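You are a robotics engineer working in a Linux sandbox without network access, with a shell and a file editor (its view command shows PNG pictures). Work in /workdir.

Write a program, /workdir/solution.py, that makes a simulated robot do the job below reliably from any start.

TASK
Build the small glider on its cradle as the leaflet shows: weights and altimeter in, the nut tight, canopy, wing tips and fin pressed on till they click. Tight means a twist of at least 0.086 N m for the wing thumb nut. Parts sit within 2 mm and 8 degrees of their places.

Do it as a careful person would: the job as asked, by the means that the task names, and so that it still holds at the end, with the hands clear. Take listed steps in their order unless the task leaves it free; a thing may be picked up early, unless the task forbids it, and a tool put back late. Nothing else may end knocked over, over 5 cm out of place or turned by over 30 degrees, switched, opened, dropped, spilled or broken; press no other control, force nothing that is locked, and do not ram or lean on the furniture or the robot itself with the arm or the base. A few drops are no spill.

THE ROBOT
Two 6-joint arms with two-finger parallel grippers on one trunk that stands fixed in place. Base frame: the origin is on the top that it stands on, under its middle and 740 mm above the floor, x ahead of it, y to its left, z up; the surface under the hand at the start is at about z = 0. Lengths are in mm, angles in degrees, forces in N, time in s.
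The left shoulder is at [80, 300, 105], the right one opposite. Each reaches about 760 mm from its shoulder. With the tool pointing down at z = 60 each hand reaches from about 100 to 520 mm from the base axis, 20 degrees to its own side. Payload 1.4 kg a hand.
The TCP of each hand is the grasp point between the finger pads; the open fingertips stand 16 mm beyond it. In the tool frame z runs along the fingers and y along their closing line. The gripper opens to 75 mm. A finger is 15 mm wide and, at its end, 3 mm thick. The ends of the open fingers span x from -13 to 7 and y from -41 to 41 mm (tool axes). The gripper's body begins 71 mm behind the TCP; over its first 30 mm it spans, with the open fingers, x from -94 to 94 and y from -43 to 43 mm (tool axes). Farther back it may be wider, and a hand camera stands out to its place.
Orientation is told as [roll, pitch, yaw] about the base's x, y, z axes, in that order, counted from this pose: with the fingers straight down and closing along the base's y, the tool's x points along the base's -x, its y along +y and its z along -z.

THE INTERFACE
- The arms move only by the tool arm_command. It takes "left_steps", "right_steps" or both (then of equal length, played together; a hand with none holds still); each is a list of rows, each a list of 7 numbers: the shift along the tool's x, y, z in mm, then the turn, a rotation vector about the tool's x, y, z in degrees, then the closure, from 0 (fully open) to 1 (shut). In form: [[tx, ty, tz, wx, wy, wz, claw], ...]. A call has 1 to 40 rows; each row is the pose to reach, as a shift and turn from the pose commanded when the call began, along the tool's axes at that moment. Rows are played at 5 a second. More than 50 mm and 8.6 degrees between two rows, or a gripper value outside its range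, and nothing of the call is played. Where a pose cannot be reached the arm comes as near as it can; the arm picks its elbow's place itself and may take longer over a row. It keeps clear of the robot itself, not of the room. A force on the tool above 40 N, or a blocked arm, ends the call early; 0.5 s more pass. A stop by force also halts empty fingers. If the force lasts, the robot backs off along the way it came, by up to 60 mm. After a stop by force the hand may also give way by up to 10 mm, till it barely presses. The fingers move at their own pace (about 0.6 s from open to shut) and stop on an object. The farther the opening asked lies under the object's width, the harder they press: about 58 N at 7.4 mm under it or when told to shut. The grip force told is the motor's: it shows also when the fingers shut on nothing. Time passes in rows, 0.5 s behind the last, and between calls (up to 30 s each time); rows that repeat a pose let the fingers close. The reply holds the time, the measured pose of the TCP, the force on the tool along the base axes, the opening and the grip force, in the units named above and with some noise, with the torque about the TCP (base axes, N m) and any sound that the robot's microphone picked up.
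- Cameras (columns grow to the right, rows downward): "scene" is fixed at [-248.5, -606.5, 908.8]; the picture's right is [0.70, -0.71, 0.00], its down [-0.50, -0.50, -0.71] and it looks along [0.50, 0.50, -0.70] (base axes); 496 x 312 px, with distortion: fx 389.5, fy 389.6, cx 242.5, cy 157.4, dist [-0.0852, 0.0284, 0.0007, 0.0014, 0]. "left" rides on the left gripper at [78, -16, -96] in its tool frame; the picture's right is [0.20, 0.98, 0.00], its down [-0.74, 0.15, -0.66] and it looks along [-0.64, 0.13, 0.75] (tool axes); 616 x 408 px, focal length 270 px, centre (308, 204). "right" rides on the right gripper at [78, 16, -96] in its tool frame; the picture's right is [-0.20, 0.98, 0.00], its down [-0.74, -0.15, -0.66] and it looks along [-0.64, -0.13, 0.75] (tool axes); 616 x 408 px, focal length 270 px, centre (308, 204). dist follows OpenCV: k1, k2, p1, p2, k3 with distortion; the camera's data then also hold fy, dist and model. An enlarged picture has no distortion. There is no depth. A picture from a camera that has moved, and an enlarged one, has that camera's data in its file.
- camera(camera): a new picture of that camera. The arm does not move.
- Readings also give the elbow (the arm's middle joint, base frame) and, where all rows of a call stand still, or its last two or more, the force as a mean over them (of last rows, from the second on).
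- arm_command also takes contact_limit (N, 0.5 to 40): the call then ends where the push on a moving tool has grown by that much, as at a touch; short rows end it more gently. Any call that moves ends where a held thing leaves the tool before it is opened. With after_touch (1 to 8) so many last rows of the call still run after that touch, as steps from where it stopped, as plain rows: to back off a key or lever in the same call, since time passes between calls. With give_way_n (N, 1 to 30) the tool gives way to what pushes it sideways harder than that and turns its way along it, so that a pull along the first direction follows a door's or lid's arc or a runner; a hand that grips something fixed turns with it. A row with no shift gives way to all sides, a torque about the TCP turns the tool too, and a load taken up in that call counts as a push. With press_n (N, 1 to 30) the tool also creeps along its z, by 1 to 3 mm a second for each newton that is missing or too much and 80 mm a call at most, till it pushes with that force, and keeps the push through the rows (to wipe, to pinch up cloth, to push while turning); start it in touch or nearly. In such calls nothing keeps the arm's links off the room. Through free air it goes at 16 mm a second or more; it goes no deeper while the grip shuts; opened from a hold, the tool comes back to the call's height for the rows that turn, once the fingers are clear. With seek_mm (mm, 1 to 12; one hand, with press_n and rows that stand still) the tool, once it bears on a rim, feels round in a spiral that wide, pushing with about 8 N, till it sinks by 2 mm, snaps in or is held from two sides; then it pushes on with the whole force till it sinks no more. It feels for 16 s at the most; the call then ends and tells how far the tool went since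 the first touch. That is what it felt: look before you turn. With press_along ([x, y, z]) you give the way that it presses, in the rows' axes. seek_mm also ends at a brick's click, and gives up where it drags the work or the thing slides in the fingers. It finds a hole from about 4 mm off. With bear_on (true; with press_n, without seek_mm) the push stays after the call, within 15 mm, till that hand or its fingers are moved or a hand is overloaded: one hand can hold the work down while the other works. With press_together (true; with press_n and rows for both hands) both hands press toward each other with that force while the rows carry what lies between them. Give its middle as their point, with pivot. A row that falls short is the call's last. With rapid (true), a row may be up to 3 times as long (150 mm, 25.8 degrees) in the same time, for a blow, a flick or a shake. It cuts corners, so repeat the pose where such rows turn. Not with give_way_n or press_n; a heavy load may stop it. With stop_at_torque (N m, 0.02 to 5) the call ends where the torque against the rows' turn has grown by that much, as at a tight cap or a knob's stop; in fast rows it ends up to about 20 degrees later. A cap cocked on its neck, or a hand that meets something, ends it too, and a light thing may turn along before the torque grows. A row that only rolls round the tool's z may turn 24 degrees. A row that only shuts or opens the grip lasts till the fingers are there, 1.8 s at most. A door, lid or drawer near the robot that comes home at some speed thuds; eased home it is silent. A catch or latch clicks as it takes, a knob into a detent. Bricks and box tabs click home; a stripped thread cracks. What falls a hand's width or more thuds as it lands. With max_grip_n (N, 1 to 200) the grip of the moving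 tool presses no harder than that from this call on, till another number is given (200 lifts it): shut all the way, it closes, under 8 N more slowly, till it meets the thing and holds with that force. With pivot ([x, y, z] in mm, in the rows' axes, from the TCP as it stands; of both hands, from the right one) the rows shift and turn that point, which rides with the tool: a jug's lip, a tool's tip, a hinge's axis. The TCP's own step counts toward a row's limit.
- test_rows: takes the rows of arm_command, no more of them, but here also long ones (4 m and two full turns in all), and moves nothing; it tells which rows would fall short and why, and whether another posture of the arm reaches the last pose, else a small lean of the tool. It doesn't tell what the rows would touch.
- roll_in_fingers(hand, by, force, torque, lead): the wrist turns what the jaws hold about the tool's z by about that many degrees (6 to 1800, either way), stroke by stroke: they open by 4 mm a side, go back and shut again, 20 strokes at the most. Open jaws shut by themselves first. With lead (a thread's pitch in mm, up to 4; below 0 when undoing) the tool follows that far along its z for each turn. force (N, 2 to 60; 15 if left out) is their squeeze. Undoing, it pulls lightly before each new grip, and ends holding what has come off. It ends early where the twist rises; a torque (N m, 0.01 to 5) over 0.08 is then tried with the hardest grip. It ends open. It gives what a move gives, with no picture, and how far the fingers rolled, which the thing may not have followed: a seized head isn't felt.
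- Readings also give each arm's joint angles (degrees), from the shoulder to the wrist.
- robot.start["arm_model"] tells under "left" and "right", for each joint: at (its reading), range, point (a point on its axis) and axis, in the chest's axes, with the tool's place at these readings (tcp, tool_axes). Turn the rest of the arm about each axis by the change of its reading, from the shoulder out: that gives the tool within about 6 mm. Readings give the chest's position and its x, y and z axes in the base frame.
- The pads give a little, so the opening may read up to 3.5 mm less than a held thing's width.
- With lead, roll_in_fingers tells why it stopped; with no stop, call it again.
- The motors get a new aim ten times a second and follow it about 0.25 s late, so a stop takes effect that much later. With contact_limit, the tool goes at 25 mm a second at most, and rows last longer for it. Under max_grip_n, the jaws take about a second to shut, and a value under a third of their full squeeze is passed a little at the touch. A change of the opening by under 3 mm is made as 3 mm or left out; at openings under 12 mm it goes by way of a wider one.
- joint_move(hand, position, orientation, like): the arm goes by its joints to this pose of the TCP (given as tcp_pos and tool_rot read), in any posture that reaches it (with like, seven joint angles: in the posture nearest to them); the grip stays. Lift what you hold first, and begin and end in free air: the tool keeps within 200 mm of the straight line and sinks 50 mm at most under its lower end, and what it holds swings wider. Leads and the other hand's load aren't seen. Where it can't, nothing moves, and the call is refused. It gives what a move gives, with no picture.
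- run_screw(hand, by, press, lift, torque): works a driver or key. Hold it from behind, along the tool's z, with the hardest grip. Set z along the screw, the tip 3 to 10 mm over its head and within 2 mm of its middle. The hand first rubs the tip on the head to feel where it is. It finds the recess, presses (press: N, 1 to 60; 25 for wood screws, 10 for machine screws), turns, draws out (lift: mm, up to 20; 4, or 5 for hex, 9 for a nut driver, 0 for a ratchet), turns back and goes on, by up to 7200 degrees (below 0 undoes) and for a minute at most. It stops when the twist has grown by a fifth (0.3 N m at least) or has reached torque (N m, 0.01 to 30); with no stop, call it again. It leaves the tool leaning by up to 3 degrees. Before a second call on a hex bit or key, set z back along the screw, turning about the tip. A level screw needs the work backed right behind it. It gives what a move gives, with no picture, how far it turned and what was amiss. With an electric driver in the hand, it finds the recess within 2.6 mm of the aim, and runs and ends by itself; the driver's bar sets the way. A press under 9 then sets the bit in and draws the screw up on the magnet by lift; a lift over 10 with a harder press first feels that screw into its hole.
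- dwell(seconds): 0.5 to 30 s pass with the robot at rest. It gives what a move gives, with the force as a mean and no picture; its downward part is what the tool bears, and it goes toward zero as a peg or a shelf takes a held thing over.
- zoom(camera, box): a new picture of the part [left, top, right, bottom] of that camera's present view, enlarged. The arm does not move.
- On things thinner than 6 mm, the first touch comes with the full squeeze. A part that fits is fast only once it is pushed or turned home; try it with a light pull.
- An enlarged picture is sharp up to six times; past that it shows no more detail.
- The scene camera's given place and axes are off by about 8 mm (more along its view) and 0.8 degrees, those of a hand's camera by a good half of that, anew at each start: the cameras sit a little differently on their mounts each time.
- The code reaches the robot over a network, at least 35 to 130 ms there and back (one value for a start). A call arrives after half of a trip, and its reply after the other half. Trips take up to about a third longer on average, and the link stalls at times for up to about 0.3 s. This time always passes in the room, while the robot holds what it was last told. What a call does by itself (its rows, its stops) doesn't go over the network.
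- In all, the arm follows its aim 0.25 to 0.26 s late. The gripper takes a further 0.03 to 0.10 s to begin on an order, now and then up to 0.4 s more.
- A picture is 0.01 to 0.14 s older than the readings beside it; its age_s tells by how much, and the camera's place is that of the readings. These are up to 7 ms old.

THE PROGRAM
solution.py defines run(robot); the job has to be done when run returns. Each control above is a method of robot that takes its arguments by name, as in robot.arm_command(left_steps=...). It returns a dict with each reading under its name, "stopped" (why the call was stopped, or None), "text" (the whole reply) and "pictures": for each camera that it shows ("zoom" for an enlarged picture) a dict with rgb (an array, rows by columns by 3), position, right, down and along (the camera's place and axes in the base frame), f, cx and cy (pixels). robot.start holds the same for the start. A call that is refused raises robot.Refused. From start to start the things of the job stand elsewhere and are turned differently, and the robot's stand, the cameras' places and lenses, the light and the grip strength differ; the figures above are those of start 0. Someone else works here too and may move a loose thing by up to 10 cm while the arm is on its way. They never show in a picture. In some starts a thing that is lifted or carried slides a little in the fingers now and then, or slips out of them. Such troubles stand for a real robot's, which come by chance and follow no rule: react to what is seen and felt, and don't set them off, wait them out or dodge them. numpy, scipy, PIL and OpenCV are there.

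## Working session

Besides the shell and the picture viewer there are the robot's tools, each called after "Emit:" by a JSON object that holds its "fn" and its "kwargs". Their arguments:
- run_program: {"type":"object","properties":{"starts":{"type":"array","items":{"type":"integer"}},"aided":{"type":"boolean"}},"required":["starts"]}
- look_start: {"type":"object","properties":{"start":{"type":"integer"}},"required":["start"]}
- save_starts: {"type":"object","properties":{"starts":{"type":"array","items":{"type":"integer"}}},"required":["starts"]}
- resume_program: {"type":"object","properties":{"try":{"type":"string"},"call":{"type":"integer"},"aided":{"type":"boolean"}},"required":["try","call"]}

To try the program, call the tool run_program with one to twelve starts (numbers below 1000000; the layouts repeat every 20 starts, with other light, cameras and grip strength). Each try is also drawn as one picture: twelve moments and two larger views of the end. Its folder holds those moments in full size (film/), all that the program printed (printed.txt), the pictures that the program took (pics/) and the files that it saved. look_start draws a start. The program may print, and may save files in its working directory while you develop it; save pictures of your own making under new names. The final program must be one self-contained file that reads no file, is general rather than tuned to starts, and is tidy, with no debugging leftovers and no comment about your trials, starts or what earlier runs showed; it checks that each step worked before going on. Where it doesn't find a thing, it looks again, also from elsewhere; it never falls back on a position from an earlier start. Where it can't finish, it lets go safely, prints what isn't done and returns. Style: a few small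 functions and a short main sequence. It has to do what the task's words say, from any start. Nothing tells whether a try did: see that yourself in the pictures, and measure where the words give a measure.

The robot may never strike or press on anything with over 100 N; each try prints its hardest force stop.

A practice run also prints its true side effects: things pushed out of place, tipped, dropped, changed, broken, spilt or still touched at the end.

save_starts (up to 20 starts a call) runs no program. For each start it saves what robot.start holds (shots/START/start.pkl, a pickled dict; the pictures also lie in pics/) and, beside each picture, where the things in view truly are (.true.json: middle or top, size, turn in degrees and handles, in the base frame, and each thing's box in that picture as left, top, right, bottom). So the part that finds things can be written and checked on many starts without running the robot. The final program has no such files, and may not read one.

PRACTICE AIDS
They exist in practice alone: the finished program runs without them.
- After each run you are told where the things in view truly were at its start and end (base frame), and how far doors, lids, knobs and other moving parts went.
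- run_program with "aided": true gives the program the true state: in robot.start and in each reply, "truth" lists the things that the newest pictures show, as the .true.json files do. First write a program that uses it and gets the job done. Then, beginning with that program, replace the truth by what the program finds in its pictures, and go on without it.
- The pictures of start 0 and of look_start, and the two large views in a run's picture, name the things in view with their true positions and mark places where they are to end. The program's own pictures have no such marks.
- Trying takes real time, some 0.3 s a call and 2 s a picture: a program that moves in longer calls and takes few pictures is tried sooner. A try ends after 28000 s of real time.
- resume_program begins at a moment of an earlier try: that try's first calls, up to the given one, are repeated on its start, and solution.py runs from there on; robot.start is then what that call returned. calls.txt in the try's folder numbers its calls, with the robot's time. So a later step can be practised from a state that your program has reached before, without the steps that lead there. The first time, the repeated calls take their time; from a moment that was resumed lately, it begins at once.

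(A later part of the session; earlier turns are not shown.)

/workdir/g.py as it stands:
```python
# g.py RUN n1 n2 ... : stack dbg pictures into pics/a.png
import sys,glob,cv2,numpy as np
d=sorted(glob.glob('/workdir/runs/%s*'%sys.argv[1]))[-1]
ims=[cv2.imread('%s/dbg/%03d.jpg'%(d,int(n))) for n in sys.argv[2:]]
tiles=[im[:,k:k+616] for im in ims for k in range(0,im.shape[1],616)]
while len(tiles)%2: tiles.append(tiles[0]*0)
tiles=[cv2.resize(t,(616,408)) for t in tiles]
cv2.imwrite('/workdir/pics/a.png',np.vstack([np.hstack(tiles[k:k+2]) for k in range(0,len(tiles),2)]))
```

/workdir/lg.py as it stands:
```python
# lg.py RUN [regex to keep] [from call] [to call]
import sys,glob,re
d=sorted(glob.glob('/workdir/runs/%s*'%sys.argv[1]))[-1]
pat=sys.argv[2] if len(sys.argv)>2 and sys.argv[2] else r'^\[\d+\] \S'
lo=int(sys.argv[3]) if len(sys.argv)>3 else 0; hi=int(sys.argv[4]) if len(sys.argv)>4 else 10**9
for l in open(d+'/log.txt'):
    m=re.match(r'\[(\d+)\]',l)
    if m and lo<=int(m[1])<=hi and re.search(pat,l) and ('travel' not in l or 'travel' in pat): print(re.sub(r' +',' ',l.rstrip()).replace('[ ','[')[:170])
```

```bash
cd /workdir; python lg.py 033_start25 '.' 156 209 | cut -c1-150; python lg.py 033_start21 '^\[\d+\] (?!CHECK)\S' | cut -c1-110 | grep -v "find\|turned\|level" | head -90
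```

```text
[156] look #48 l trust 0.91 [0.3 0. -0.1 0. -0.1 -0.1]
[156] grip [0.05 1.16 0.58 -0.13 0.75 -4.04] True
[157] CHECKPOINT p2_0
[157] seat [(np.float64(0.0), 0)]
[161] look #49 l trust 0.97 [1.8 0.6 -0.2 -0. 0.1 0.4] altim:0.98/108 grip [0. 0.1 -0.2 -0.2 0.1 -0.6]
[161] hover 0 [-0.63 -3.31 -0. -3.62 -3.03 -1.53] above 19.3 lead [0.07 0.81 -0. -0.15 -0.07 0.11]
[162] hover 1 [-0.85 -1.54 0. -0.39 -0.19 -0.25] above -8.5 lead [-0. 0.15 0.21 -0.39 -0.02 0.14]
[163] hover 2 [-0.35 -1.05 0. 0.1 0.3 0.11] above -7.1 lead [-0.03 -0.09 -0.07 -0.18 0.04 0.07]
[164] hover 3 [0.15 0. -0. -0.04 0.07 0.22] above -4.0 lead [-0. -0.32 -0.08 -0.16 0.07 0. ]
[165] hover 4 [0.37 -0.21 -0. 0.02 0.1 0.04] above -2.6 lead [0.02 -0.4 -0.21 -0.09 0.09 0. ]
[167] look #50 l trust 0.96 [-0.9 -0.7 -0.1 -0. 0. -0.2] altim:0.99/108 grip [0.1 0.1 0.2 -0.2 -0.2 -0.1]
[167] hover 0 [1.27 0.54 -0. -0.15 0.23 0.04] above -2.9 lead [0.02 -0.4 -0.21 -0.09 0.09 0. ]
[168] hover 1 [0.07 -1.04 -0. -0.01 -0.05 -0.13] above -0.5 lead [-0.03 -0.36 -0.31 -0.07 0.08 0.01]
[169] hover 2 [-0.22 -0.59 -0. -0.06 -0.02 -0.12] above 1.0 lead [-0.06 -0.3 -0.31 -0.09 0.09 0.03]
[170] hover 3 [-1.38 0.99 -0. 0.14 -0.06 0.02] above 3.0 lead [-0.1 -0.26 -0.1 -0.14 0.03 -0.02]
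[171] hover 4 [0.55 0.89 -0. -0.07 0.06 -0. ] above 2.1 lead [-0.03 -0.16 -0.05 -0.16 0.07 0.05]
[172] hover 5 [-0.82 0.43 -0. -0.01 0.19 0.2 ] above 1.7 lead [-0.01 -0.09 0.01 -0.13 0.12 -0.02]
[175] look #51 l trust 0.97 [0.3 0.2 0.1 -0. -0.1 0.1] altim:0.99/102 grip [0. 0. -0.2 -0.1 0.3 -0.4]
[175] hover 0 [-1.04 0.07 -0. -0.07 -0.28 -0.61] above 1.4 lead [-0.04 -0.03 0.02 -0.08 0.1 -0. ]
[176] hover 1 [1.14 0.17 -0. -0.15 -0.14 -0.04] above -0.8 lead [0.01 -0.11 0.07 -0.18 0.11 0.06]
[177] hover 2 [0.28 0.15 -0. 0.17 -0.05 -0.02] above -1.8 lead [-0. -0.17 -0.01 -0.11 0.04 0.06]
[179] look #52 l trust 0.96 [-0.4 -0.2 -0.3 0.1 0.1 0. ] altim:0.98/112 grip [0.1 0. 0.2 0.1 -0. -0.1]
[179] hover 0 [0.73 0.34 -0. 0.24 -0.08 -0.07] above -2.3 lead [-0. -0.17 -0.01 -0.11 0.04 0.06]
[180] hover 1 [-0.77 0.51 -0. 0.02 0.18 -0.07] above -0.9 lead [0.01 -0.25 0.02 -0.07 0.09 0.09]
[181] hover 2 [-0.09 -0.69 -0. -0.03 0.15 -0.09] above -2.4 lead [0. -0.31 -0.1 0. 0.15 0.12]
[181] dip above 7.6 [-0.4 -0.3 -7.6 0.5 0.6 -0.1] [1.1 -1.9 0.1] [-0.01 -0.4 -0.3 0.11 0.23 0.16]
[182] dip above 7.2 [0. -0.4 -7.2 0.4 0.5 -0.1] [-1.5 1.5 -0.3] [0.03 0.69 -0.3 0.03 0.25 0.2 ]
[183] dip above 1.6 [0.3 -1.1 -1.6 -0.2 -0. -0.1] [-1.5 0.1 0. ] [-0.01 1.01 -0.41 0.15 0.22 0.12]
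[184] dip above 0.5 [0.4 -1.1 -0.5 -0.5 -0.2 -0.1] [-2.5 1.5 2. ] [0.05 0.94 -0.1 -0.15 0.32 0.2 ]
[184] sink above 8.5 push 0.0 [0.4 -1.1 -8.5 -0.5 -0.2 -0.1] [-2.5 1.5 2. ] [0.05 0.94 -0.1 -0.15 0.32 0.2 ]
[185] sink above 8.1 push 0.0 [0.8 -0.6 -8.1 0.2 -0.2 -0.1] [-0.3 0.6 5.9] [-0.15 0.95 0.96 -1.36 -0.16 0.12]
[186] sink above 8.1 push 2.5 [0.8 -0.7 -8.1 -0. -0.2 -0.2] [0. -0.1 4.6] [-0.09 1.47 0.83 -0.96 -0.27 0.3 ]
[187] sink above 7.8 push 5.0 [0.8 -0.7 -7.8 -0.2 -0.1 -0.4] [-1.1 1.1 7.7] [-0. 2.09 1.28 -1.2 -0.3 0.5 ]
[189] look #53 l trust 0.96 [0.6 0.4 1.3 -0.2 -0.1 0.1] altim:0.98/50 grip [0.1 -0.1 0.2 0.4 0.2 -0.3]
[189] insert [-0.14 0.92 13.96 -0.32 0.29 0.79]
[192] look #54 l trust 0.96 [-0.1 -0.4 -0.5 0.1 0. -0.1] altim:1.00/106 grip [-0.1 0.1 -0.3 0.3 0.1 -0. ]
[192] hover 0 [2.34 -1.97 -0. -1.37 -2.14 -0.9 ] above 7.1 lead [0. 0.69 -0.1 0. 0.15 0.12]
[193] hover 1 [0.85 0.52 -0. -0.08 -0.47 -0.16] above -4.3 lead [-0. 0.27 0.13 -0.23 0.04 0.19]
[194] hover 2 [0.01 -0.46 -0. 0.02 0.1 -0.06] above -6.8 lead [-0.01 -0.07 0.01 -0.16 0.06 0.2 ]
[195] hover 3 [-1.39 0.26 -0. 0.34 0.16 0.08] above -5.9 lead [-0.08 -0.37 -0.07 0.01 0.01 0.11]
[196] hover 4 [0.12 0. -0. 0.02 -0.07 0.08] above -1.9 lead [-0.08 -0.5 -0.05 0. -0.02 0.07]
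[198] look #55 l trust 0.97 [-0.1 0.1 -0.6 0.1 0. 0. ] altim:1.00/102 grip [0. 0. -0.1 -0.3 0. -0. ]
[198] hover 0 [0.17 -0.22 -0. -0.62 -0.06 0.06] above -2.5 lead [-0.08 -0.5 -0.05 0. -0.02 0.07]
[198] dip above 7.5 [-0.1 0.2 -7.5 -0.1 0.4 0.1] [0. -0.9 -0.5] [-0.09 -0.69 -0.04 -0.02 -0.07 0.02]
[199] dip above 7.0 [-0.2 0.7 -7. -0.1 0.4 -0. ] [0.8 0.4 -0.1] [-0.06 0.35 0.01 0.03 -0.05 0.15]
[200] dip above 2.5 [0.6 -0.5 -2.5 -0.7 -0.1 0. ] [1.2 -0.4 0.1] [-0.09 0.85 -0.18 0.01 -0.07 0.07]
[201] dip above 1.2 [1. -0.8 -1.2 -1. -0.3 -0. ] [-1.3 1. 0.9] [-0.02 0.95 -0.05 -0.19 0.03 0.16]
[202] dip above 1.1 [1. -0.8 -1.1 -1. -0.3 -0. ] [0. -0.7 3.4] [-0.02 1.25 -0.07 -0.17 0.03 0.16]
[203] sink above 8.9 push 0.0 [1. -0.7 -8.9 -1. -0.3 -0. ] [0.1 -0.4 3.5] [-0.01 1.54 -0.09 -0.13 0.03 0.17]
[204] sink above 9.1 push 0.0 [0.6 -0.7 -9.1 -0.2 -0.2 -0.1] [2.7 -3.7 6.1] [-0.11 0.49 1.59 -1.9 -0.01 0.19]
[205] sink above 8.7 push 2.5 [1.1 -0.5 -8.7 0.1 -0.1 -0.1] [-0.8 0.7 2.6] [-0.12 1.48 0.49 -0.59 -0.42 0.18]
[206] sink above 8.2 push 5.0 [0.6 -0.9 -8.2 -0.2 0. -0.3] [-0.4 1.5 6.7] [-0.09 2.03 1.11 -0.92 -0.37 0.44]
[207] sink above 7.7 push 7.5 [0.6 -1. -7.7 -0.4 -0.1 -0.5] [-0.9 0.9 8.5] [-0.07 2.5 1.85 -1.42 -0.49 0.58]
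[209] look #56 l trust 0.96 [-0.1 -0. 1.5 -0.3 -0.1 0.1] altim:0.96/50 grip [0.1 -0.1 0.4 0.5 0.3 -0.3]
[209] insert [0.57 1.01 13.86 -0.23 0.31 0.82]
[46] plan front weight 0.1 0.0 0.0 0.1 0.1 0
[56] gap 10.6 12
[58] grip [-0.92 -0.15 0.41 -0.39 0.07 -0.25] True
[59] seat [(np.float64(0.0), 0)]
[83] insert [-0.2 -0.27 3.84 -0.22 0.54 -0.19]
[88] seated [-0.02 0.24 1. -0.63 -0.11 0.06]
[88] plan rear weight 0.1 0.0 0.0 0.1 0.1 0
[102] gap 10.6 12
[104] grip [-0.44 -0.17 -1.44 -0.39 -0.4 -0.34] True
[105] seat [(np.float64(0.0), 0)]
[126] insert [-0.97 0.24 6.41 -0.1 0.25 0.54]
[131] seated [-0.15 0.16 1.15 -0.11 -0.68 -0.29]
[131] plan altimeter 2.2 0.3 1.0 0.9 0.1 0
[143] gap 10.8 11.4
[145] grip [-0.01 -0.21 0.76 0.43 -0.68 0.58] True
[146] seat [(np.float64(0.6), 0)]
[174] insert [-0.01 -0.29 1.13 0.84 0. -0.14]
[179] seated [0.15 0.24 0.27 -0.31 0.24 1.15]
[179] plan canopy 0.9 0.1 0.6 0.1 0.0 0
[190] SETBACK canopy it is not where it was
[200] plan canopy 0.9 0.1 0.6 0.1 0.0 0
[218] gap 26.9 27.5
[220] grip [-1.62 -1.2 -1.54 0.11 -0.31 -0.54] True
[221] seat [(np.float64(0.1), 0)]
[254] insert [1.39 -0.21 0.33 -0.21 -0.69 0.21]
[259] REPLY arm_command {'heard': 'snap'} ['heard: snap']
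[264] seated [-0.08 -0.42 -0.02 -0.18 -0.05 0.73]
[264] plan nut 5.0 0.3 0.0 0.3 0.0 1
[273] gap 22.3 24
[275] grip [0.54 -0.44 0.97 0.28 0.45 -0.13] True
[289] plan wing 0.9 0.0 0.0 0.8 0.8 0
[304] gap 57.6 58
[306] grip [-0.62 -0.43 -0.95 0.21 -0.15 -0.2 ] True
[307] seat [(np.float64(0.5), 0)]
[330] insert [-0.32 -0.03 2.51 -0.64 -0.33 -0.01]
[354] insert [1.27 1.44 20.49 -0.24 -0.77 -0.42]
[379] insert [0.37 -0.48 2.42 -0.81 -0.18 -0.21]
[384] seated [0.33 -0.07 -1.05 -0.05 0.69 -0.28]
[384] plan washer 0.3 0.0 0.0 0.3 0.3 0
[394] gap 20.2 22
[396] grip [1.19 -0.28 -0.6 0.05 0.42 0.01] True
[397] seat [(np.float64(0.0), 0)]
[418] insert [0.59 -0.26 3.05 -0.22 -0.07 -0.18]
[423] seated [0.33 0.2 -0.66 -0.1 0.02 -0.01]
[423] plan nut 0.4 0.4 0.0 0.0 0.0 0
[426] SETBACK nut it is not where it was
[440] plan nut 0.6 0.4 0.2 0.0 0.0 0
[453] gap 22.6 24
[455] grip [-0.18 -0.25 0.4 -0.08 0.05 -0.2 ] True
[456] seat [(np.float64(0.0), 0)]
[471] insert [-0.27 0.53 5.72 -0.56 -0.1 0.06]
[476] seated [-0.03 0.05 -0.09 -0.8 -0.46 0.27]
[476] stroke right 32 [[39. 16. 89. 71. 90. -107.]
[595] plan green wing tip 0.6 0.0 0.2 0.4 0.3 0
[605] gap 55.2 56
[607] grip [1.2 0.25 0.57 -0.04 0.72 -0.96] True
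[608] seat [(np.float64(0.0), 0)]
[624] insert [-0.13 0.41 2.55 0.08 0.12 0.2 ]
[628] REPLY arm_command {'heard': 'snap'} ['heard: snap']
[633] seated [-0.16 -0.58 0.1 0.09 -0.5 0.4 ]
[633] plan red wing tip 0.2 0.0 0.0 0.2 0.2 0
[644] gap 55.2 56
[646] grip [-0.23 -0.29 -0.1 0.09 0.12 -0.61] True
[647] seat [(np.float64(0.1), 0)]
[669] insert [-0.04 -0.03 1.08 -0.56 -0.52 0.2 ]
[680] SETBACK red wing tip it does not click
[684] seat [(np.float64(0.1), 0)]
[704] insert [-0.05 -0. 1.92 -0.2 -0.54 0.34]
[715] SETBACK red wing tip it does not click
[719] seat [(np.float64(0.1), 0)]
[732] insert [-0.12 0.03 1.94 0.12 -0.36 0.23]
[743] REPLY arm_command {'heard': 'snap'} ['heard: snap']
[744] REPLY arm_command {'heard': 'pop'} ['heard: pop']
[748] seated [-0.2 0.19 1.27 -0.5 -1.64 0.28]
[748] plan tailplane 5.1 0.5 2.6 2.0 0.5 0
[766] gap 47.0 48
[768] grip [0.43 -0.36 -2.59 -0.03 -0.04 -0.12] True
[769] seat [(np.float64(inf), 0), (np.float64(inf), 3), (np.float64(0.5), 6), (np.float64(0.5), 9)]
[807] insert [0.48 -0.19 3.99 0.79 -0.21 0.14]
[815] seated [0.36 1.23 -0.1 0.26 -0.55 0.26]
[815] plan fin 3.2 1.5 1.4 0.3 0.3 0
[825] gap 2.2 2.9
[827] grip [-1.02 -0.3 0.13 -1.01 -0.96 0.07] True
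[828] seat [(np.float64(0.3), 0)]
[831] SETBACK fin the arm fell short
[834] SETBACK fin the arm fell short
[837] SETBACK fin the arm fell short
[840] SETBACK fin the arm fell short
[843] SETBACK fin the arm fell short
[846] SETBACK fin the arm fell short
```

```bash
cd /workdir; python g.py 033_start25 52 53 56
```

```text
(no output)
```

View /workdir/pics/a.png

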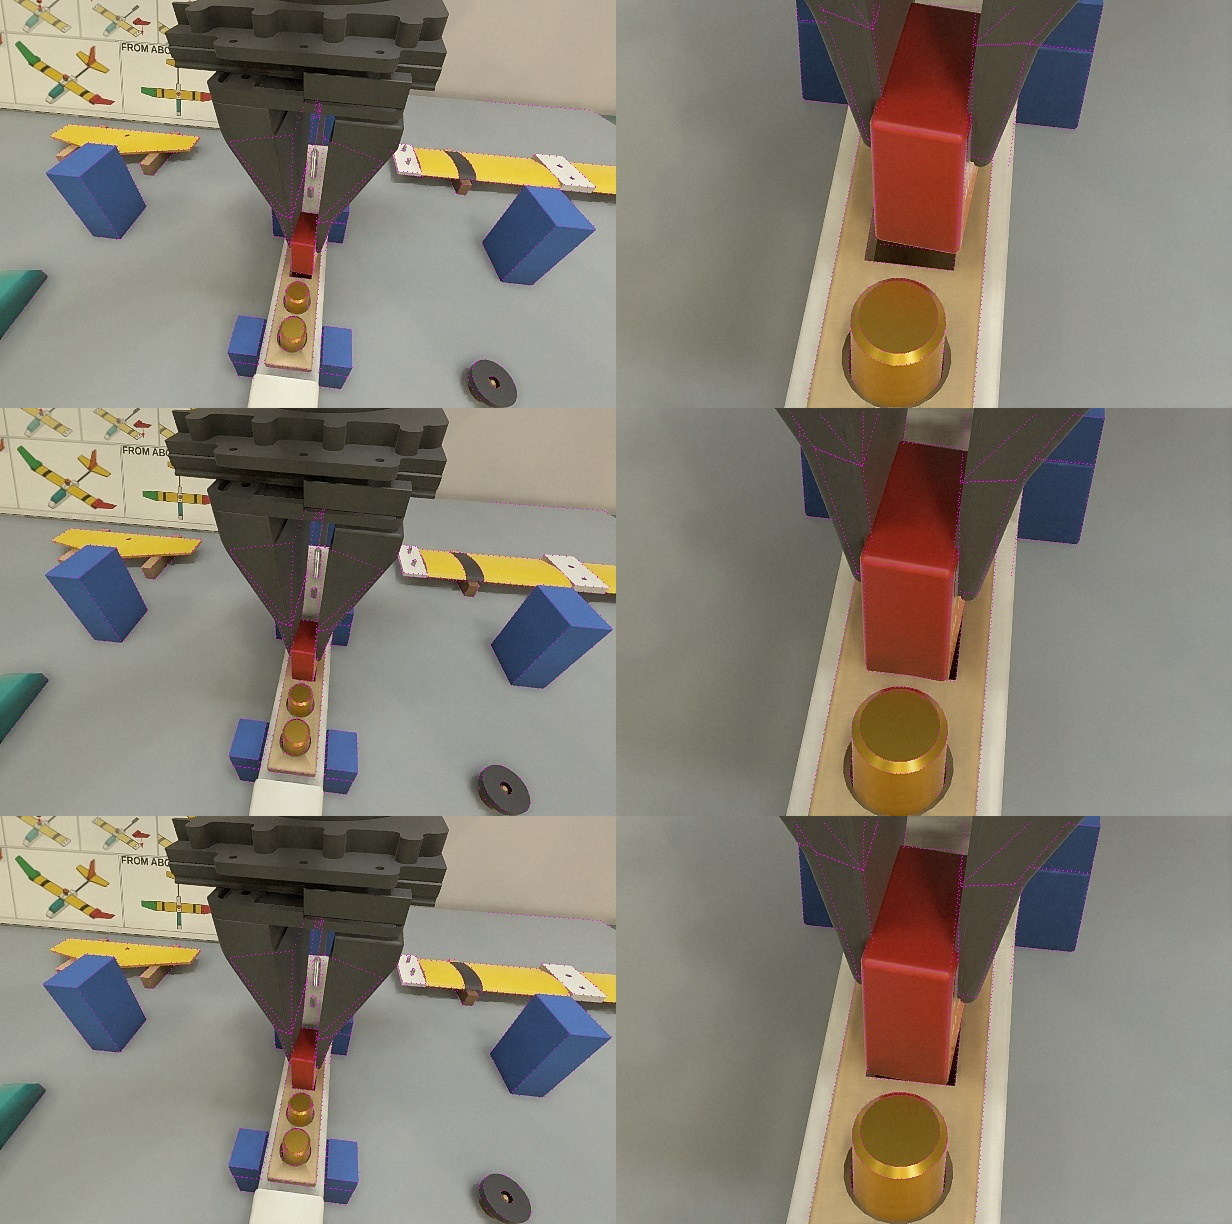

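```bash
cd /workdir; for s in 30 33; do python lg.py 033_start$s '^\[\d+\] (grip|gap|insert|plan|seated|SETB)' | cut -c1-100 | head -24; python - <<EOF
import re,numpy as np
t=np.zeros(6)
for l in open('/workdir/runs/033_start$s/log.txt'):
    if 'altim:' in l and 'grip [' in l: t+=np.array(l.split('grip [')[1].strip(' ]\n').split(),float)
print('sum of grip changes',t)
EOF
done; python lg.py 033_start21 '.' 655 748 | grep -v "hover" | cut -c1-140
```

```text
[50] plan front weight 0.1 0.0 0.0 0.1 0.1 0
[60] gap 10.6 12
[62] grip [0.26 -0.05 0.32 -0.21 -0.1 0.23] True
[89] insert [-0.29 -0.21 4.69 -0.35 0.41 0.07]
[94] seated [-0.24 0.09 1.52 0. -0.55 0.01]
[94] plan rear weight 0.1 0.0 0.0 0.1 0.1 0
[103] gap 10.6 12
[105] grip [0.29 0.28 -0.27 -0.6 -0.64 -0.23] True
[127] insert [-0.44 0.5 5.41 -0.1 0.53 -0.02]
[132] seated [0.13 -0.01 0.72 0.15 -0.22 0.35]
[132] plan altimeter 1.0 0.1 0.6 0.2 0.1 0
[150] gap 11.0 11.4
[152] grip [-1.89 -1.85 0.49 2.91 -0.39 8.31] True
[174] insert [0.98 1.14 16.01 0.52 0.46 -0.13]
[190] insert [3.08 1.19 16.43 -0.23 -0.44 0.08]
[214] insert [-0.5 1.13 16.27 0.24 0.22 0.05]
[233] insert [3.79 0.51 16.6 -0.11 -0.39 0.21]
[264] insert [-1.14 0.22 16.45 -0.03 0.2 -0.51]
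[292] insert [0.6 1.76 16.29 0.03 0.23 -0.03]
[309] insert [0.1 -0.1 16.2 0.18 0.46 -0.41]
[310] SETBACK altimeter it does not go in
[328] insert [0.16 0.17 16.32 -0.19 0.19 -0.17]
[345] insert [3.18 0.46 17. -0.4 -0.73 0.16]
[363] insert [0.11 0.96 16.53 0.42 -0.39 -0.41]
sum of grip changes [ 1.2  0.5 -4.   0.7 -0.9  0.7]
[48] plan front weight 0.4 0.0 0.0 0.4 0.1 0
[57] gap 10.6 12
[59] grip [0.11 0.1 0.34 0.85 0.18 0.17] True
[88] insert [0.18 0.14 4.98 0.25 0.02 0.08]
[93] seated [0.16 -0.19 0.76 0.34 0.05 0.3 ]
[93] plan rear weight 0.1 0.0 0.0 0.1 0.1 0
[105] gap 10.6 12
[107] grip [-1.07 -0.14 -1.72 -0.5 -0.19 -0.25] True
[129] insert [-0.44 -0.02 5.56 0.01 0.24 -0.2 ]
[134] seated [0.17 0.16 0.89 -0.03 0.06 0.16]
[134] plan altimeter 0.2 0.0 0.0 0.2 0.1 0
[146] gap 10.8 11.4
[148] grip [-0.2 -1.83 -0.14 0.43 0.4 7.26] True
[173] insert [0.44 0.24 15.2 0.72 0.42 -0.36]
[189] insert [1.54 0.68 15.5 -0.07 -0.01 0.23]
[209] insert [-1.67 0.78 16.36 0.34 -0.04 0. ]
[232] insert [3. 0.02 15.83 0.32 0.12 0.33]
[255] insert [-1.97 1.16 16.74 0.62 -0.2 0.03]
[277] insert [0.29 1.93 17.1 -0.13 0.06 -0.01]
[299] insert [-0.35 -1.35 15.51 0.1 0.45 -0.33]
[300] SETBACK altimeter it does not go in
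[324] insert [0.58 0.45 16.39 0.31 0.03 0.03]
[342] insert [1.17 -0.27 16.2 0.03 -0.15 0.3 ]
[358] insert [-1.32 1.07 16.51 0.37 0.09 0.27]
sum of grip changes [ 2.  -0.4 -1.9 -0.5  0.9  1.4]
[657] look #124 r trust 0.94 [-0.2 0.8 0.1 0.1 0.1 0. ] red w:0.85/386 grip [-0. 0. 0.1 -0.1 -0. -0. ]
[661] look #125 r trust 0.93 [-0.1 -0.2 0.2 -0.1 -0. 0. ] red w:0.85/387 grip [-0. -0. 0.1 -0.1 -0. -0. ]
[661] dip above 8.6 [-0.6 -0. -8.6 0.1 1.7 -0.2] [0.4 -0.6 -0.2] [-0.16 -0.24 -0.3 0.28 -0.08 -0.02]
[662] dip above 4.5 [-0.3 0.6 -4.5 0.1 0.9 0. ] [-0.6 -0.7 0.7] [-0.02 0.67 -0.41 0.33 -0.05 -0.09]
[663] dip above 1.0 [0. 0.4 -1. 0.1 0.2 -0.1] [-1.6 -0.3 -1. ] [-0.11 0.87 -0.47 0.37 -0.12 -0.08]
[664] dip above -1.9 [0.5 0.8 1.9 0. -0.5 0. ] [-0.1 -0.5 1.6] [-0.02 0.63 -0.47 0.29 -0.09 -0.1 ]
[664] sink above 2.3 push 0.0 [0.5 0.8 -2.3 0. -0.5 0. ] [-0.1 -0.5 1.6] [-0.02 0.63 -0.47 0.29 -0.09 -0.1 ]
[665] sink above 2.0 push 0.0 [-0.2 0.1 -2. -0.3 -0.2 -0.2] [-0.4 -0.4 2.2] [0.11 0.43 0.48 -0.55 0.28 0.32]
[666] sink above 0.9 push 2.5 [-0.5 0.7 -0.9 -0. -0.1 -0.1] [-1.7 0.1 2.6] [0.05 0.92 0.73 -0.33 0.54 0.18]
[667] sink above -0.0 push 5.0 [-0.4 0.6 0. 0.3 0.1 -0.2] [-0.2 -0.8 6.5] [-0.16 1.59 0.81 0.01 0.76 0.09]
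[669] look #126 r trust 0.93 [0.2 0.4 1. 0.2 -0. -0. ] red w:0.85/358 grip [-0.1 -0. 0. -0.3 -0.4 -0.2]
[669] insert [-0.04 -0.03 1.08 -0.56 -0.52 0.2 ]
[669] CHECKPOINT in8
[670] press 6 [-1.3 0.7 6.3] [-41.84 -169.06 78.93]
[671] press 9 [-1.1 0. 8.4] [-41.55 -169.47 78.25]
[672] press 12 [-1.5 0.2 10.6] [-41.65 -169.8 77.75]
[673] press 15 [-0.8 0.2 13.4] [-41.56 -169.8 77. ]
[674] press 18 [-1.8 -0.8 16.3] [-41.76 -169.71 76.5 ]
[675] press 21 [-0.9 0.1 18.9] [-41.89 -169.65 76.13]
[676] press 24 [-0.7 -0.6 21.3] [-41.9 -169.47 75.57]
[677] press 27 [-1.5 -1. 24.2] [-43.69 -169.87 73.56]
[678] press 30 [-0.1 -0.5 25.6] [-43.88 -170. 70.85]
[679] press 33 [-0.8 -0.3 27.5] [-44.07 -169.73 70.45]
[680] press 36 [-1.2 -0.1 29.7] [-44.1 -169.95 69.99]
[680] SETBACK red wing tip it does not click
[684] seat [(np.float64(0.1), 0)]
[687] look #127 r trust 0.90 [-0.1 0.3 -0.8 -0.2 -0. 0.3] red w:0.86/367 grip [0. -0. -0.1 0.2 -0.1 0.2]
[692] look #128 r trust 0.94 [-0.1 -0.5 -0.1 0.1 0.1 -0.2] red w:0.84/387 grip [0. -0. 0.2 0.1 0.4 -0. ]
[695] look #129 r trust 0.93 [0. 0.3 -0.2 -0. -0. 0. ] red w:0.85/385 grip [-0. 0. 0. 0. -0. 0.]
[695] dip above 8.4 [-0.6 -0.1 -8.4 -0. 1.4 0.2] [0. 0.3 -0.7] [0.01 -0.56 -0.11 0.05 0.07 0.02]
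[696] dip above 5.1 [-0. 0. -5.1 0. 0.7 0.3] [-1. -0.2 -0.1] [-0.01 0.48 -0.22 0.05 -0.01 -0.1 ]
[697] dip above 1.9 [0.2 -0. -1.9 -0. 0.1 0.2] [-0.6 0.4 -1.6] [-0.01 0.87 -0.3 0.13 0.02 -0.01]
[698] dip above -0.9 [0.2 0. 0.9 -0.1 -0.5 0.2] [-0.3 0.2 -0.3] [0.02 0.62 -0.28 0.13 0.05 0.01]
[698] sink above 3.3 push 0.0 [0.2 0. -3.3 -0.1 -0.5 0.2] [-0.3 0.2 -0.3] [0.02 0.62 -0.28 0.13 0.05 0.01]
[699] sink above 1.7 push 0.0 [-0.6 0.3 -1.7 -0.1 -0.1 -0. ] [0.4 0.1 3.1] [0.03 0.28 0.57 -0.57 0.06 0.14]
[700] sink above 1.4 push 0.0 [-0.7 0.1 -1.4 -0.3 0. -0. ] [0. -0.1 1.8] [0.12 0.34 0.39 -0.34 0.26 0.22]
[701] sink above 1.1 push 2.5 [-0.5 0.4 -1.1 -0.1 -0. -0.1] [-1. -0.5 1.8] [0.05 0.85 0.78 -0.36 0.63 0.27]
[702] sink above 0.4 push 5.0 [-0.6 0.6 -0.4 0.1 0.1 -0.1] [-1.1 0.5 4.6] [-0.02 1.38 1.03 -0.19 0.98 0.21]
[704] look #130 r trust 0.93 [0.1 0.5 1.1 0.2 -0. 0.1] red w:0.81/395 grip [0.1 -0. -0.2 -0.5 -0.2 -0.2]
[704] insert [-0.05 -0. 1.92 -0.2 -0.54 0.34]
[704] CHECKPOINT in8
[705] press 6 [-1.6 0.9 5.3] [-41.2 -168.83 79.28]
[706] press 9 [-1.9 0.7 7.8] [-41.5 -169.15 78.59]
[707] press 12 [-1.7 0.3 10.6] [-41.43 -169.66 78.13]
[708] press 15 [-3.2 -0.3 12.3] [-41.64 -169.01 77.27]
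[709] press 18 [-0.2 -1.4 15.3] [-41.45 -169.33 76.87]
[710] press 21 [-2.6 -0.4 17.7] [-41.64 -169.33 76.07]
[711] press 24 [-1.1 -0.2 22. ] [-41.87 -169.93 75.52]
[712] press 27 [-1.6 0.8 22.6] [-42.63 -170.3 73.57]
[713] press 30 [-0.8 0.9 24.6] [-43.78 -170.24 72.19]
[714] press 33 [0. 1.3 27.9] [-43.63 -169.87 70.5 ]
[715] press 36 [1.7 0.1 30.1] [-43.61 -170.29 70.07]
[715] SETBACK red wing tip it does not click
[719] seat [(np.float64(0.1), 0)]
[722] look #131 r trust 0.92 [-0. -0.8 -1. -0.2 0. -0.1] red w:0.86/361 grip [-0.1 0. 0. 0.1 -0.5 0.2]
[725] look #132 r trust 0.95 [-0.3 0.8 -0.2 0. 0.1 0.1] red w:0.84/385 grip [0. -0. 0.2 0.1 0.5 -0. ]
[725] dip above 7.7 [-0.1 -0.5 -7.7 -0.3 0.5 -0. ] [2. -0.4 0.3] [-0.1 -0.8 0.64 -0.56 -0.29 -0.08]
[726] dip above 5.4 [0.1 -0.5 -5.4 -0.3 0.5 -0. ] [-0.1 -0.1 1.3] [-0.12 0.69 0.11 -0.03 -0.3 -0.1 ]
[727] dip above 1.8 [0.5 -0.5 -1.8 -0.4 -0.3 -0.1] [-1.3 0.4 0.8] [-0.08 0.97 0.1 -0.07 -0.26 0.03]
[728] dip above -1.6 [1. -0.1 1.6 -0.3 -0.9 -0. ] [0. -1.2 0.7] [-0.05 0.82 -0.07 0.04 -0.34 -0.03]
[728] sink above 2.6 push 0.0 [1. -0.1 -2.6 -0.3 -0.9 -0. ] [0. -1.2 0.7] [-0.05 0.82 -0.07 0.04 -0.34 -0.03]
[729] sink above 1.8 push 0.0 [-0.1 -0.9 -1.8 -0.6 -0.3 -0.2] [1.6 -0.4 4.4] [0.12 0.32 0.98 -0.96 0.44 0.34]
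[730] sink above 0.7 push 2.5 [0. -0.4 -0.7 -0.2 -0.2 -0.2] [-0.3 -1.1 4.6] [0.03 0.97 1.03 -0.63 0.72 0.27]
[732] look #133 r trust 0.92 [0.2 -0.4 1. 0.1 -0.1 -0.1] red w:0.80/395 grip [0. -0. -0.1 -0.4 -0.2 -0.2]
[732] insert [-0.12 0.03 1.94 0.12 -0.36 0.23]
[732] CHECKPOINT in8
[733] press 6 [-0.8 -0.2 6. ] [-41.21 -168.65 79.05]
[734] press 9 [-2.8 0.7 8. ] [-41.32 -169.01 78.26]
[735] press 12 [-1. -1. 10.9] [-41.14 -169.71 77.51]
[736] press 15 [-1. 1.3 12.9] [-41.36 -169.71 76.95]
[737] press 18 [-2.2 0.2 15.9] [-41.48 -169.56 76.18]
[738] press 21 [-2.7 -0.3 17.6] [-41.68 -169.65 75.69]
[739] press 24 [-2.1 -0.4 21.8] [-41.58 -170.07 75.4 ]
[740] press 27 [-2.4 0.1 23.6] [-43.07 -170.44 72.33]
[741] press 30 [-0.9 -0.6 25.5] [-43.23 -170.48 70.35]
[742] press 33 [-2.1 0.4 28.6] [-43.42 -170.11 69.85]
[743] REPLY arm_command {'heard': 'snap'} ['heard: snap']
[743] press 36 [-3.3 -0.3 29.3] [-43.43 -170.24 69.36]
[744] REPLY arm_command {'heard': 'pop'} ['heard: pop']
[748] look #134 r trust 0.91 [-0. -0.6 -0.7 -0.1 -0. -0. ]
[748] CHECKPOINT p8_3
[748] seated [-0.2 0.19 1.27 -0.5 -1.64 0.28]
[748] CHECKPOINT p8_4
[748] plan tailplane 5.1 0.5 2.6 2.0 0.5 0
```

```bash
cd /workdir; python g.py 033_start21 126 133 134;  python lg.py 033_start21 'press|sink|insert' 620 630 | cut -c1-140; python lg.py 029 'press|insert|grip \[.*\]$|gap' 516 566 | cut -c1-140
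```

```text
[620] sink above 2.7 push 0.0 [1.3 0.2 -2.7 -0.4 -0.4 0.3] [-0.4 -0.1 2.2] [0.02 0.89 -0.08 -0.09 0.11 -0.09]
[621] sink above 2.6 push 0.0 [0.7 -0.1 -2.6 -0.2 -0.3 0.1] [2.7 -2.1 4.9] [-0. 0.6 1. -1.16 0.02 -0.1 ]
[622] sink above 2.0 push 2.5 [0.8 0.3 -2. -0.1 -0.2 -0.2] [0.6 -0.7 7.1] [0.03 1.38 1.13 -0.85 0.16 0.27]
[624] insert [-0.13 0.41 2.55 0.08 0.12 0.2 ]
[625] press 6 [-2.6 2. 6.1] [-39.58 169.22 81.08]
[626] press 9 [-1.4 0.8 9.5] [-39.7 169.12 80.68]
[627] press 12 [-0.2 0.6 12.7] [-39.62 168.95 80.18]
[628] press 15 [-2.4 1.6 14.9] [-39.96 169.31 78.79]
[527] gap 55.2 56
[530] look #98 r trust 0.91 [0. -0.2 0.3 -0.1 -0.1 -0.1] red w:0.99/369 grip [-0.2 -0.3 -0.1 0. -0.8 -0.9]
[533] look #99 r trust 0.94 [0.7 -0.9 -0.1 0.1 0. -0.4] red w:0.85/327 grip [-0.3 -0.1 0.4 0.1 -0.1 0.2]
[539] look #100 r trust 0.95 [-0.5 0.8 0.1 0.1 0. 0.2] red w:0.84/340 grip [-0.1 0.1 0.1 -0.1 -0.2 -0.1]
[543] look #101 r trust 0.95 [-0. 0.6 0.4 -0. -0. 0. ] red w:0.84/340 grip [-0.1 -0. 0.1 0. -0.1 0. ]
[547] look #102 r trust 0.95 [0.1 -0.8 0.1 -0. -0. -0.1] red w:0.84/337 grip [0. 0. -0. 0. -0. -0.]
[557] look #103 r trust 0.95 [0.4 0.7 0.5 0.2 -0. 0.1] red w:0.86/317 grip [0.1 0. -0.1 -0.1 -0.1 -0.1]
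[557] insert [-0.07 0.13 1.25 -0.44 -0.65 0.28]
[558] press 6 [-2. 0.1 5.2] [-36.14 -168.75 79.4 ]
[559] press 9 [-1.5 -1. 8.4] [-36.23 -168.69 79.11]
[560] press 12 [-1.9 -0.4 10.2] [-36.55 -168.73 78.64]
[561] press 15 [-1.6 -0.1 11.7] [-36.6 -169.3 77.48]
```

View /workdir/pics/a.png

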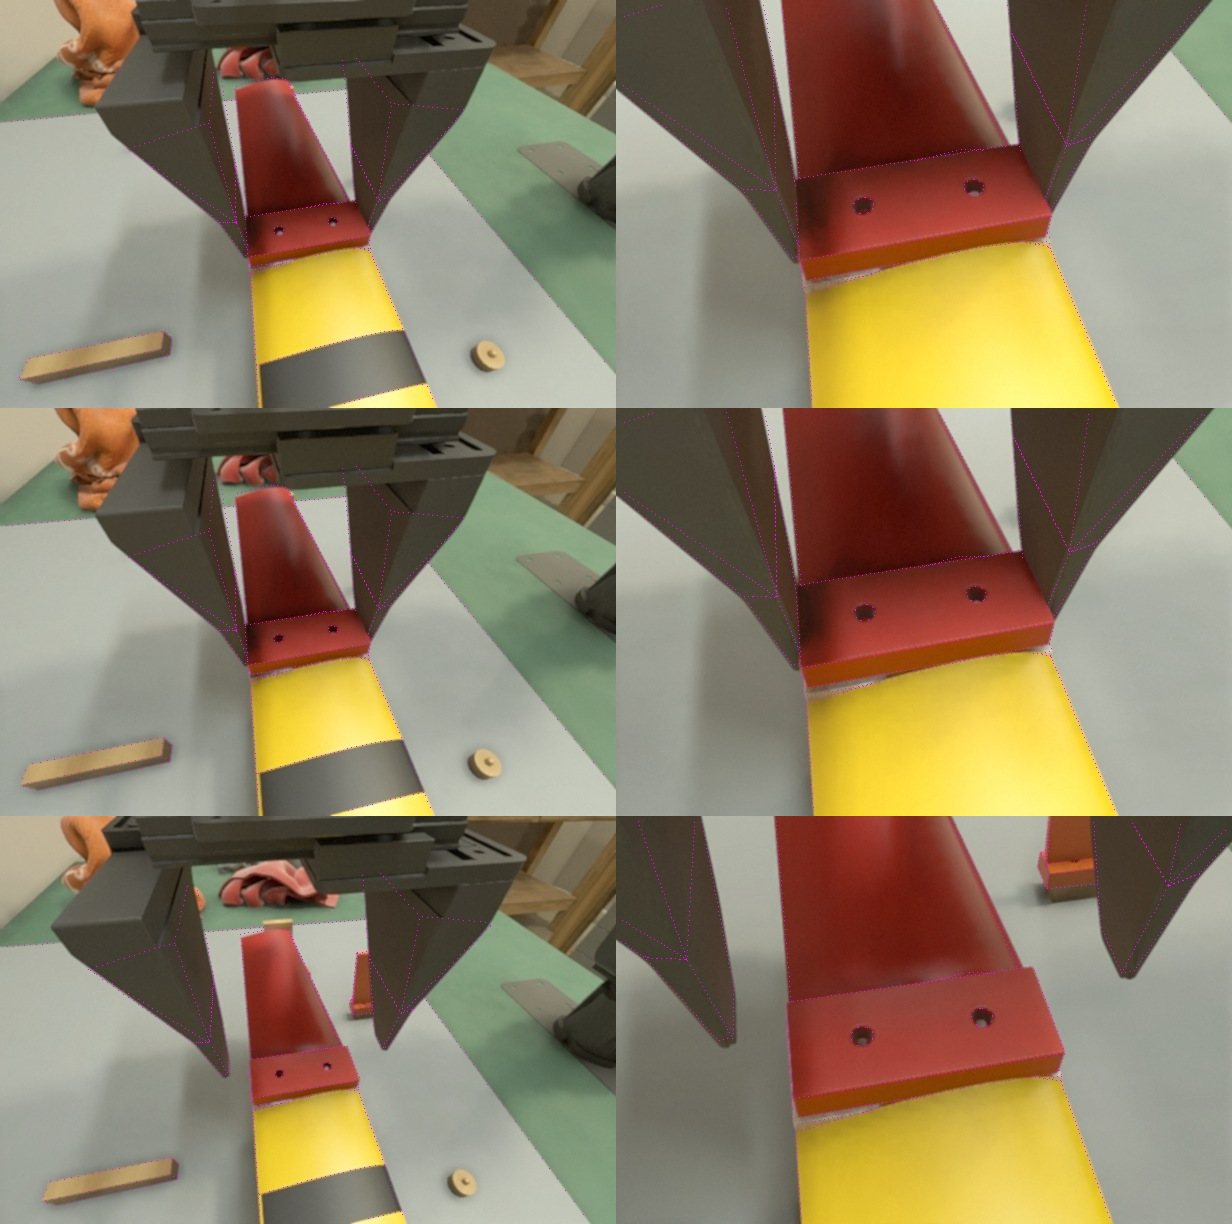

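```bash
cd /workdir; ls; wc -l src/*.py
```

```text
__pycache__
arm0.py
ba.pkl
ba.py
ba2.py
build.py
dev.py
e.py
ed.py
fr.py
g.py
glider.py
kin.py
lg.py
model0.py
old
pf.py
pics
rec.py
rect.py
resume.txt
rp.py
runs
sc.py
sc2.py
sheet.py
shots
show.py
solution.py
src
start0
t.py
tab.py
tplan.py
vis.py
  207 src/a_geom.py
  215 src/b_kit.py
  174 src/c_pic.py
  181 src/d_arm.py
  193 src/e_see.py
  136 src/f_plan.py
  131 src/g_move.py
  255 src/h_skills.py
  129 src/i_main.py
   78 src/z_dev.py
 1699 total
```

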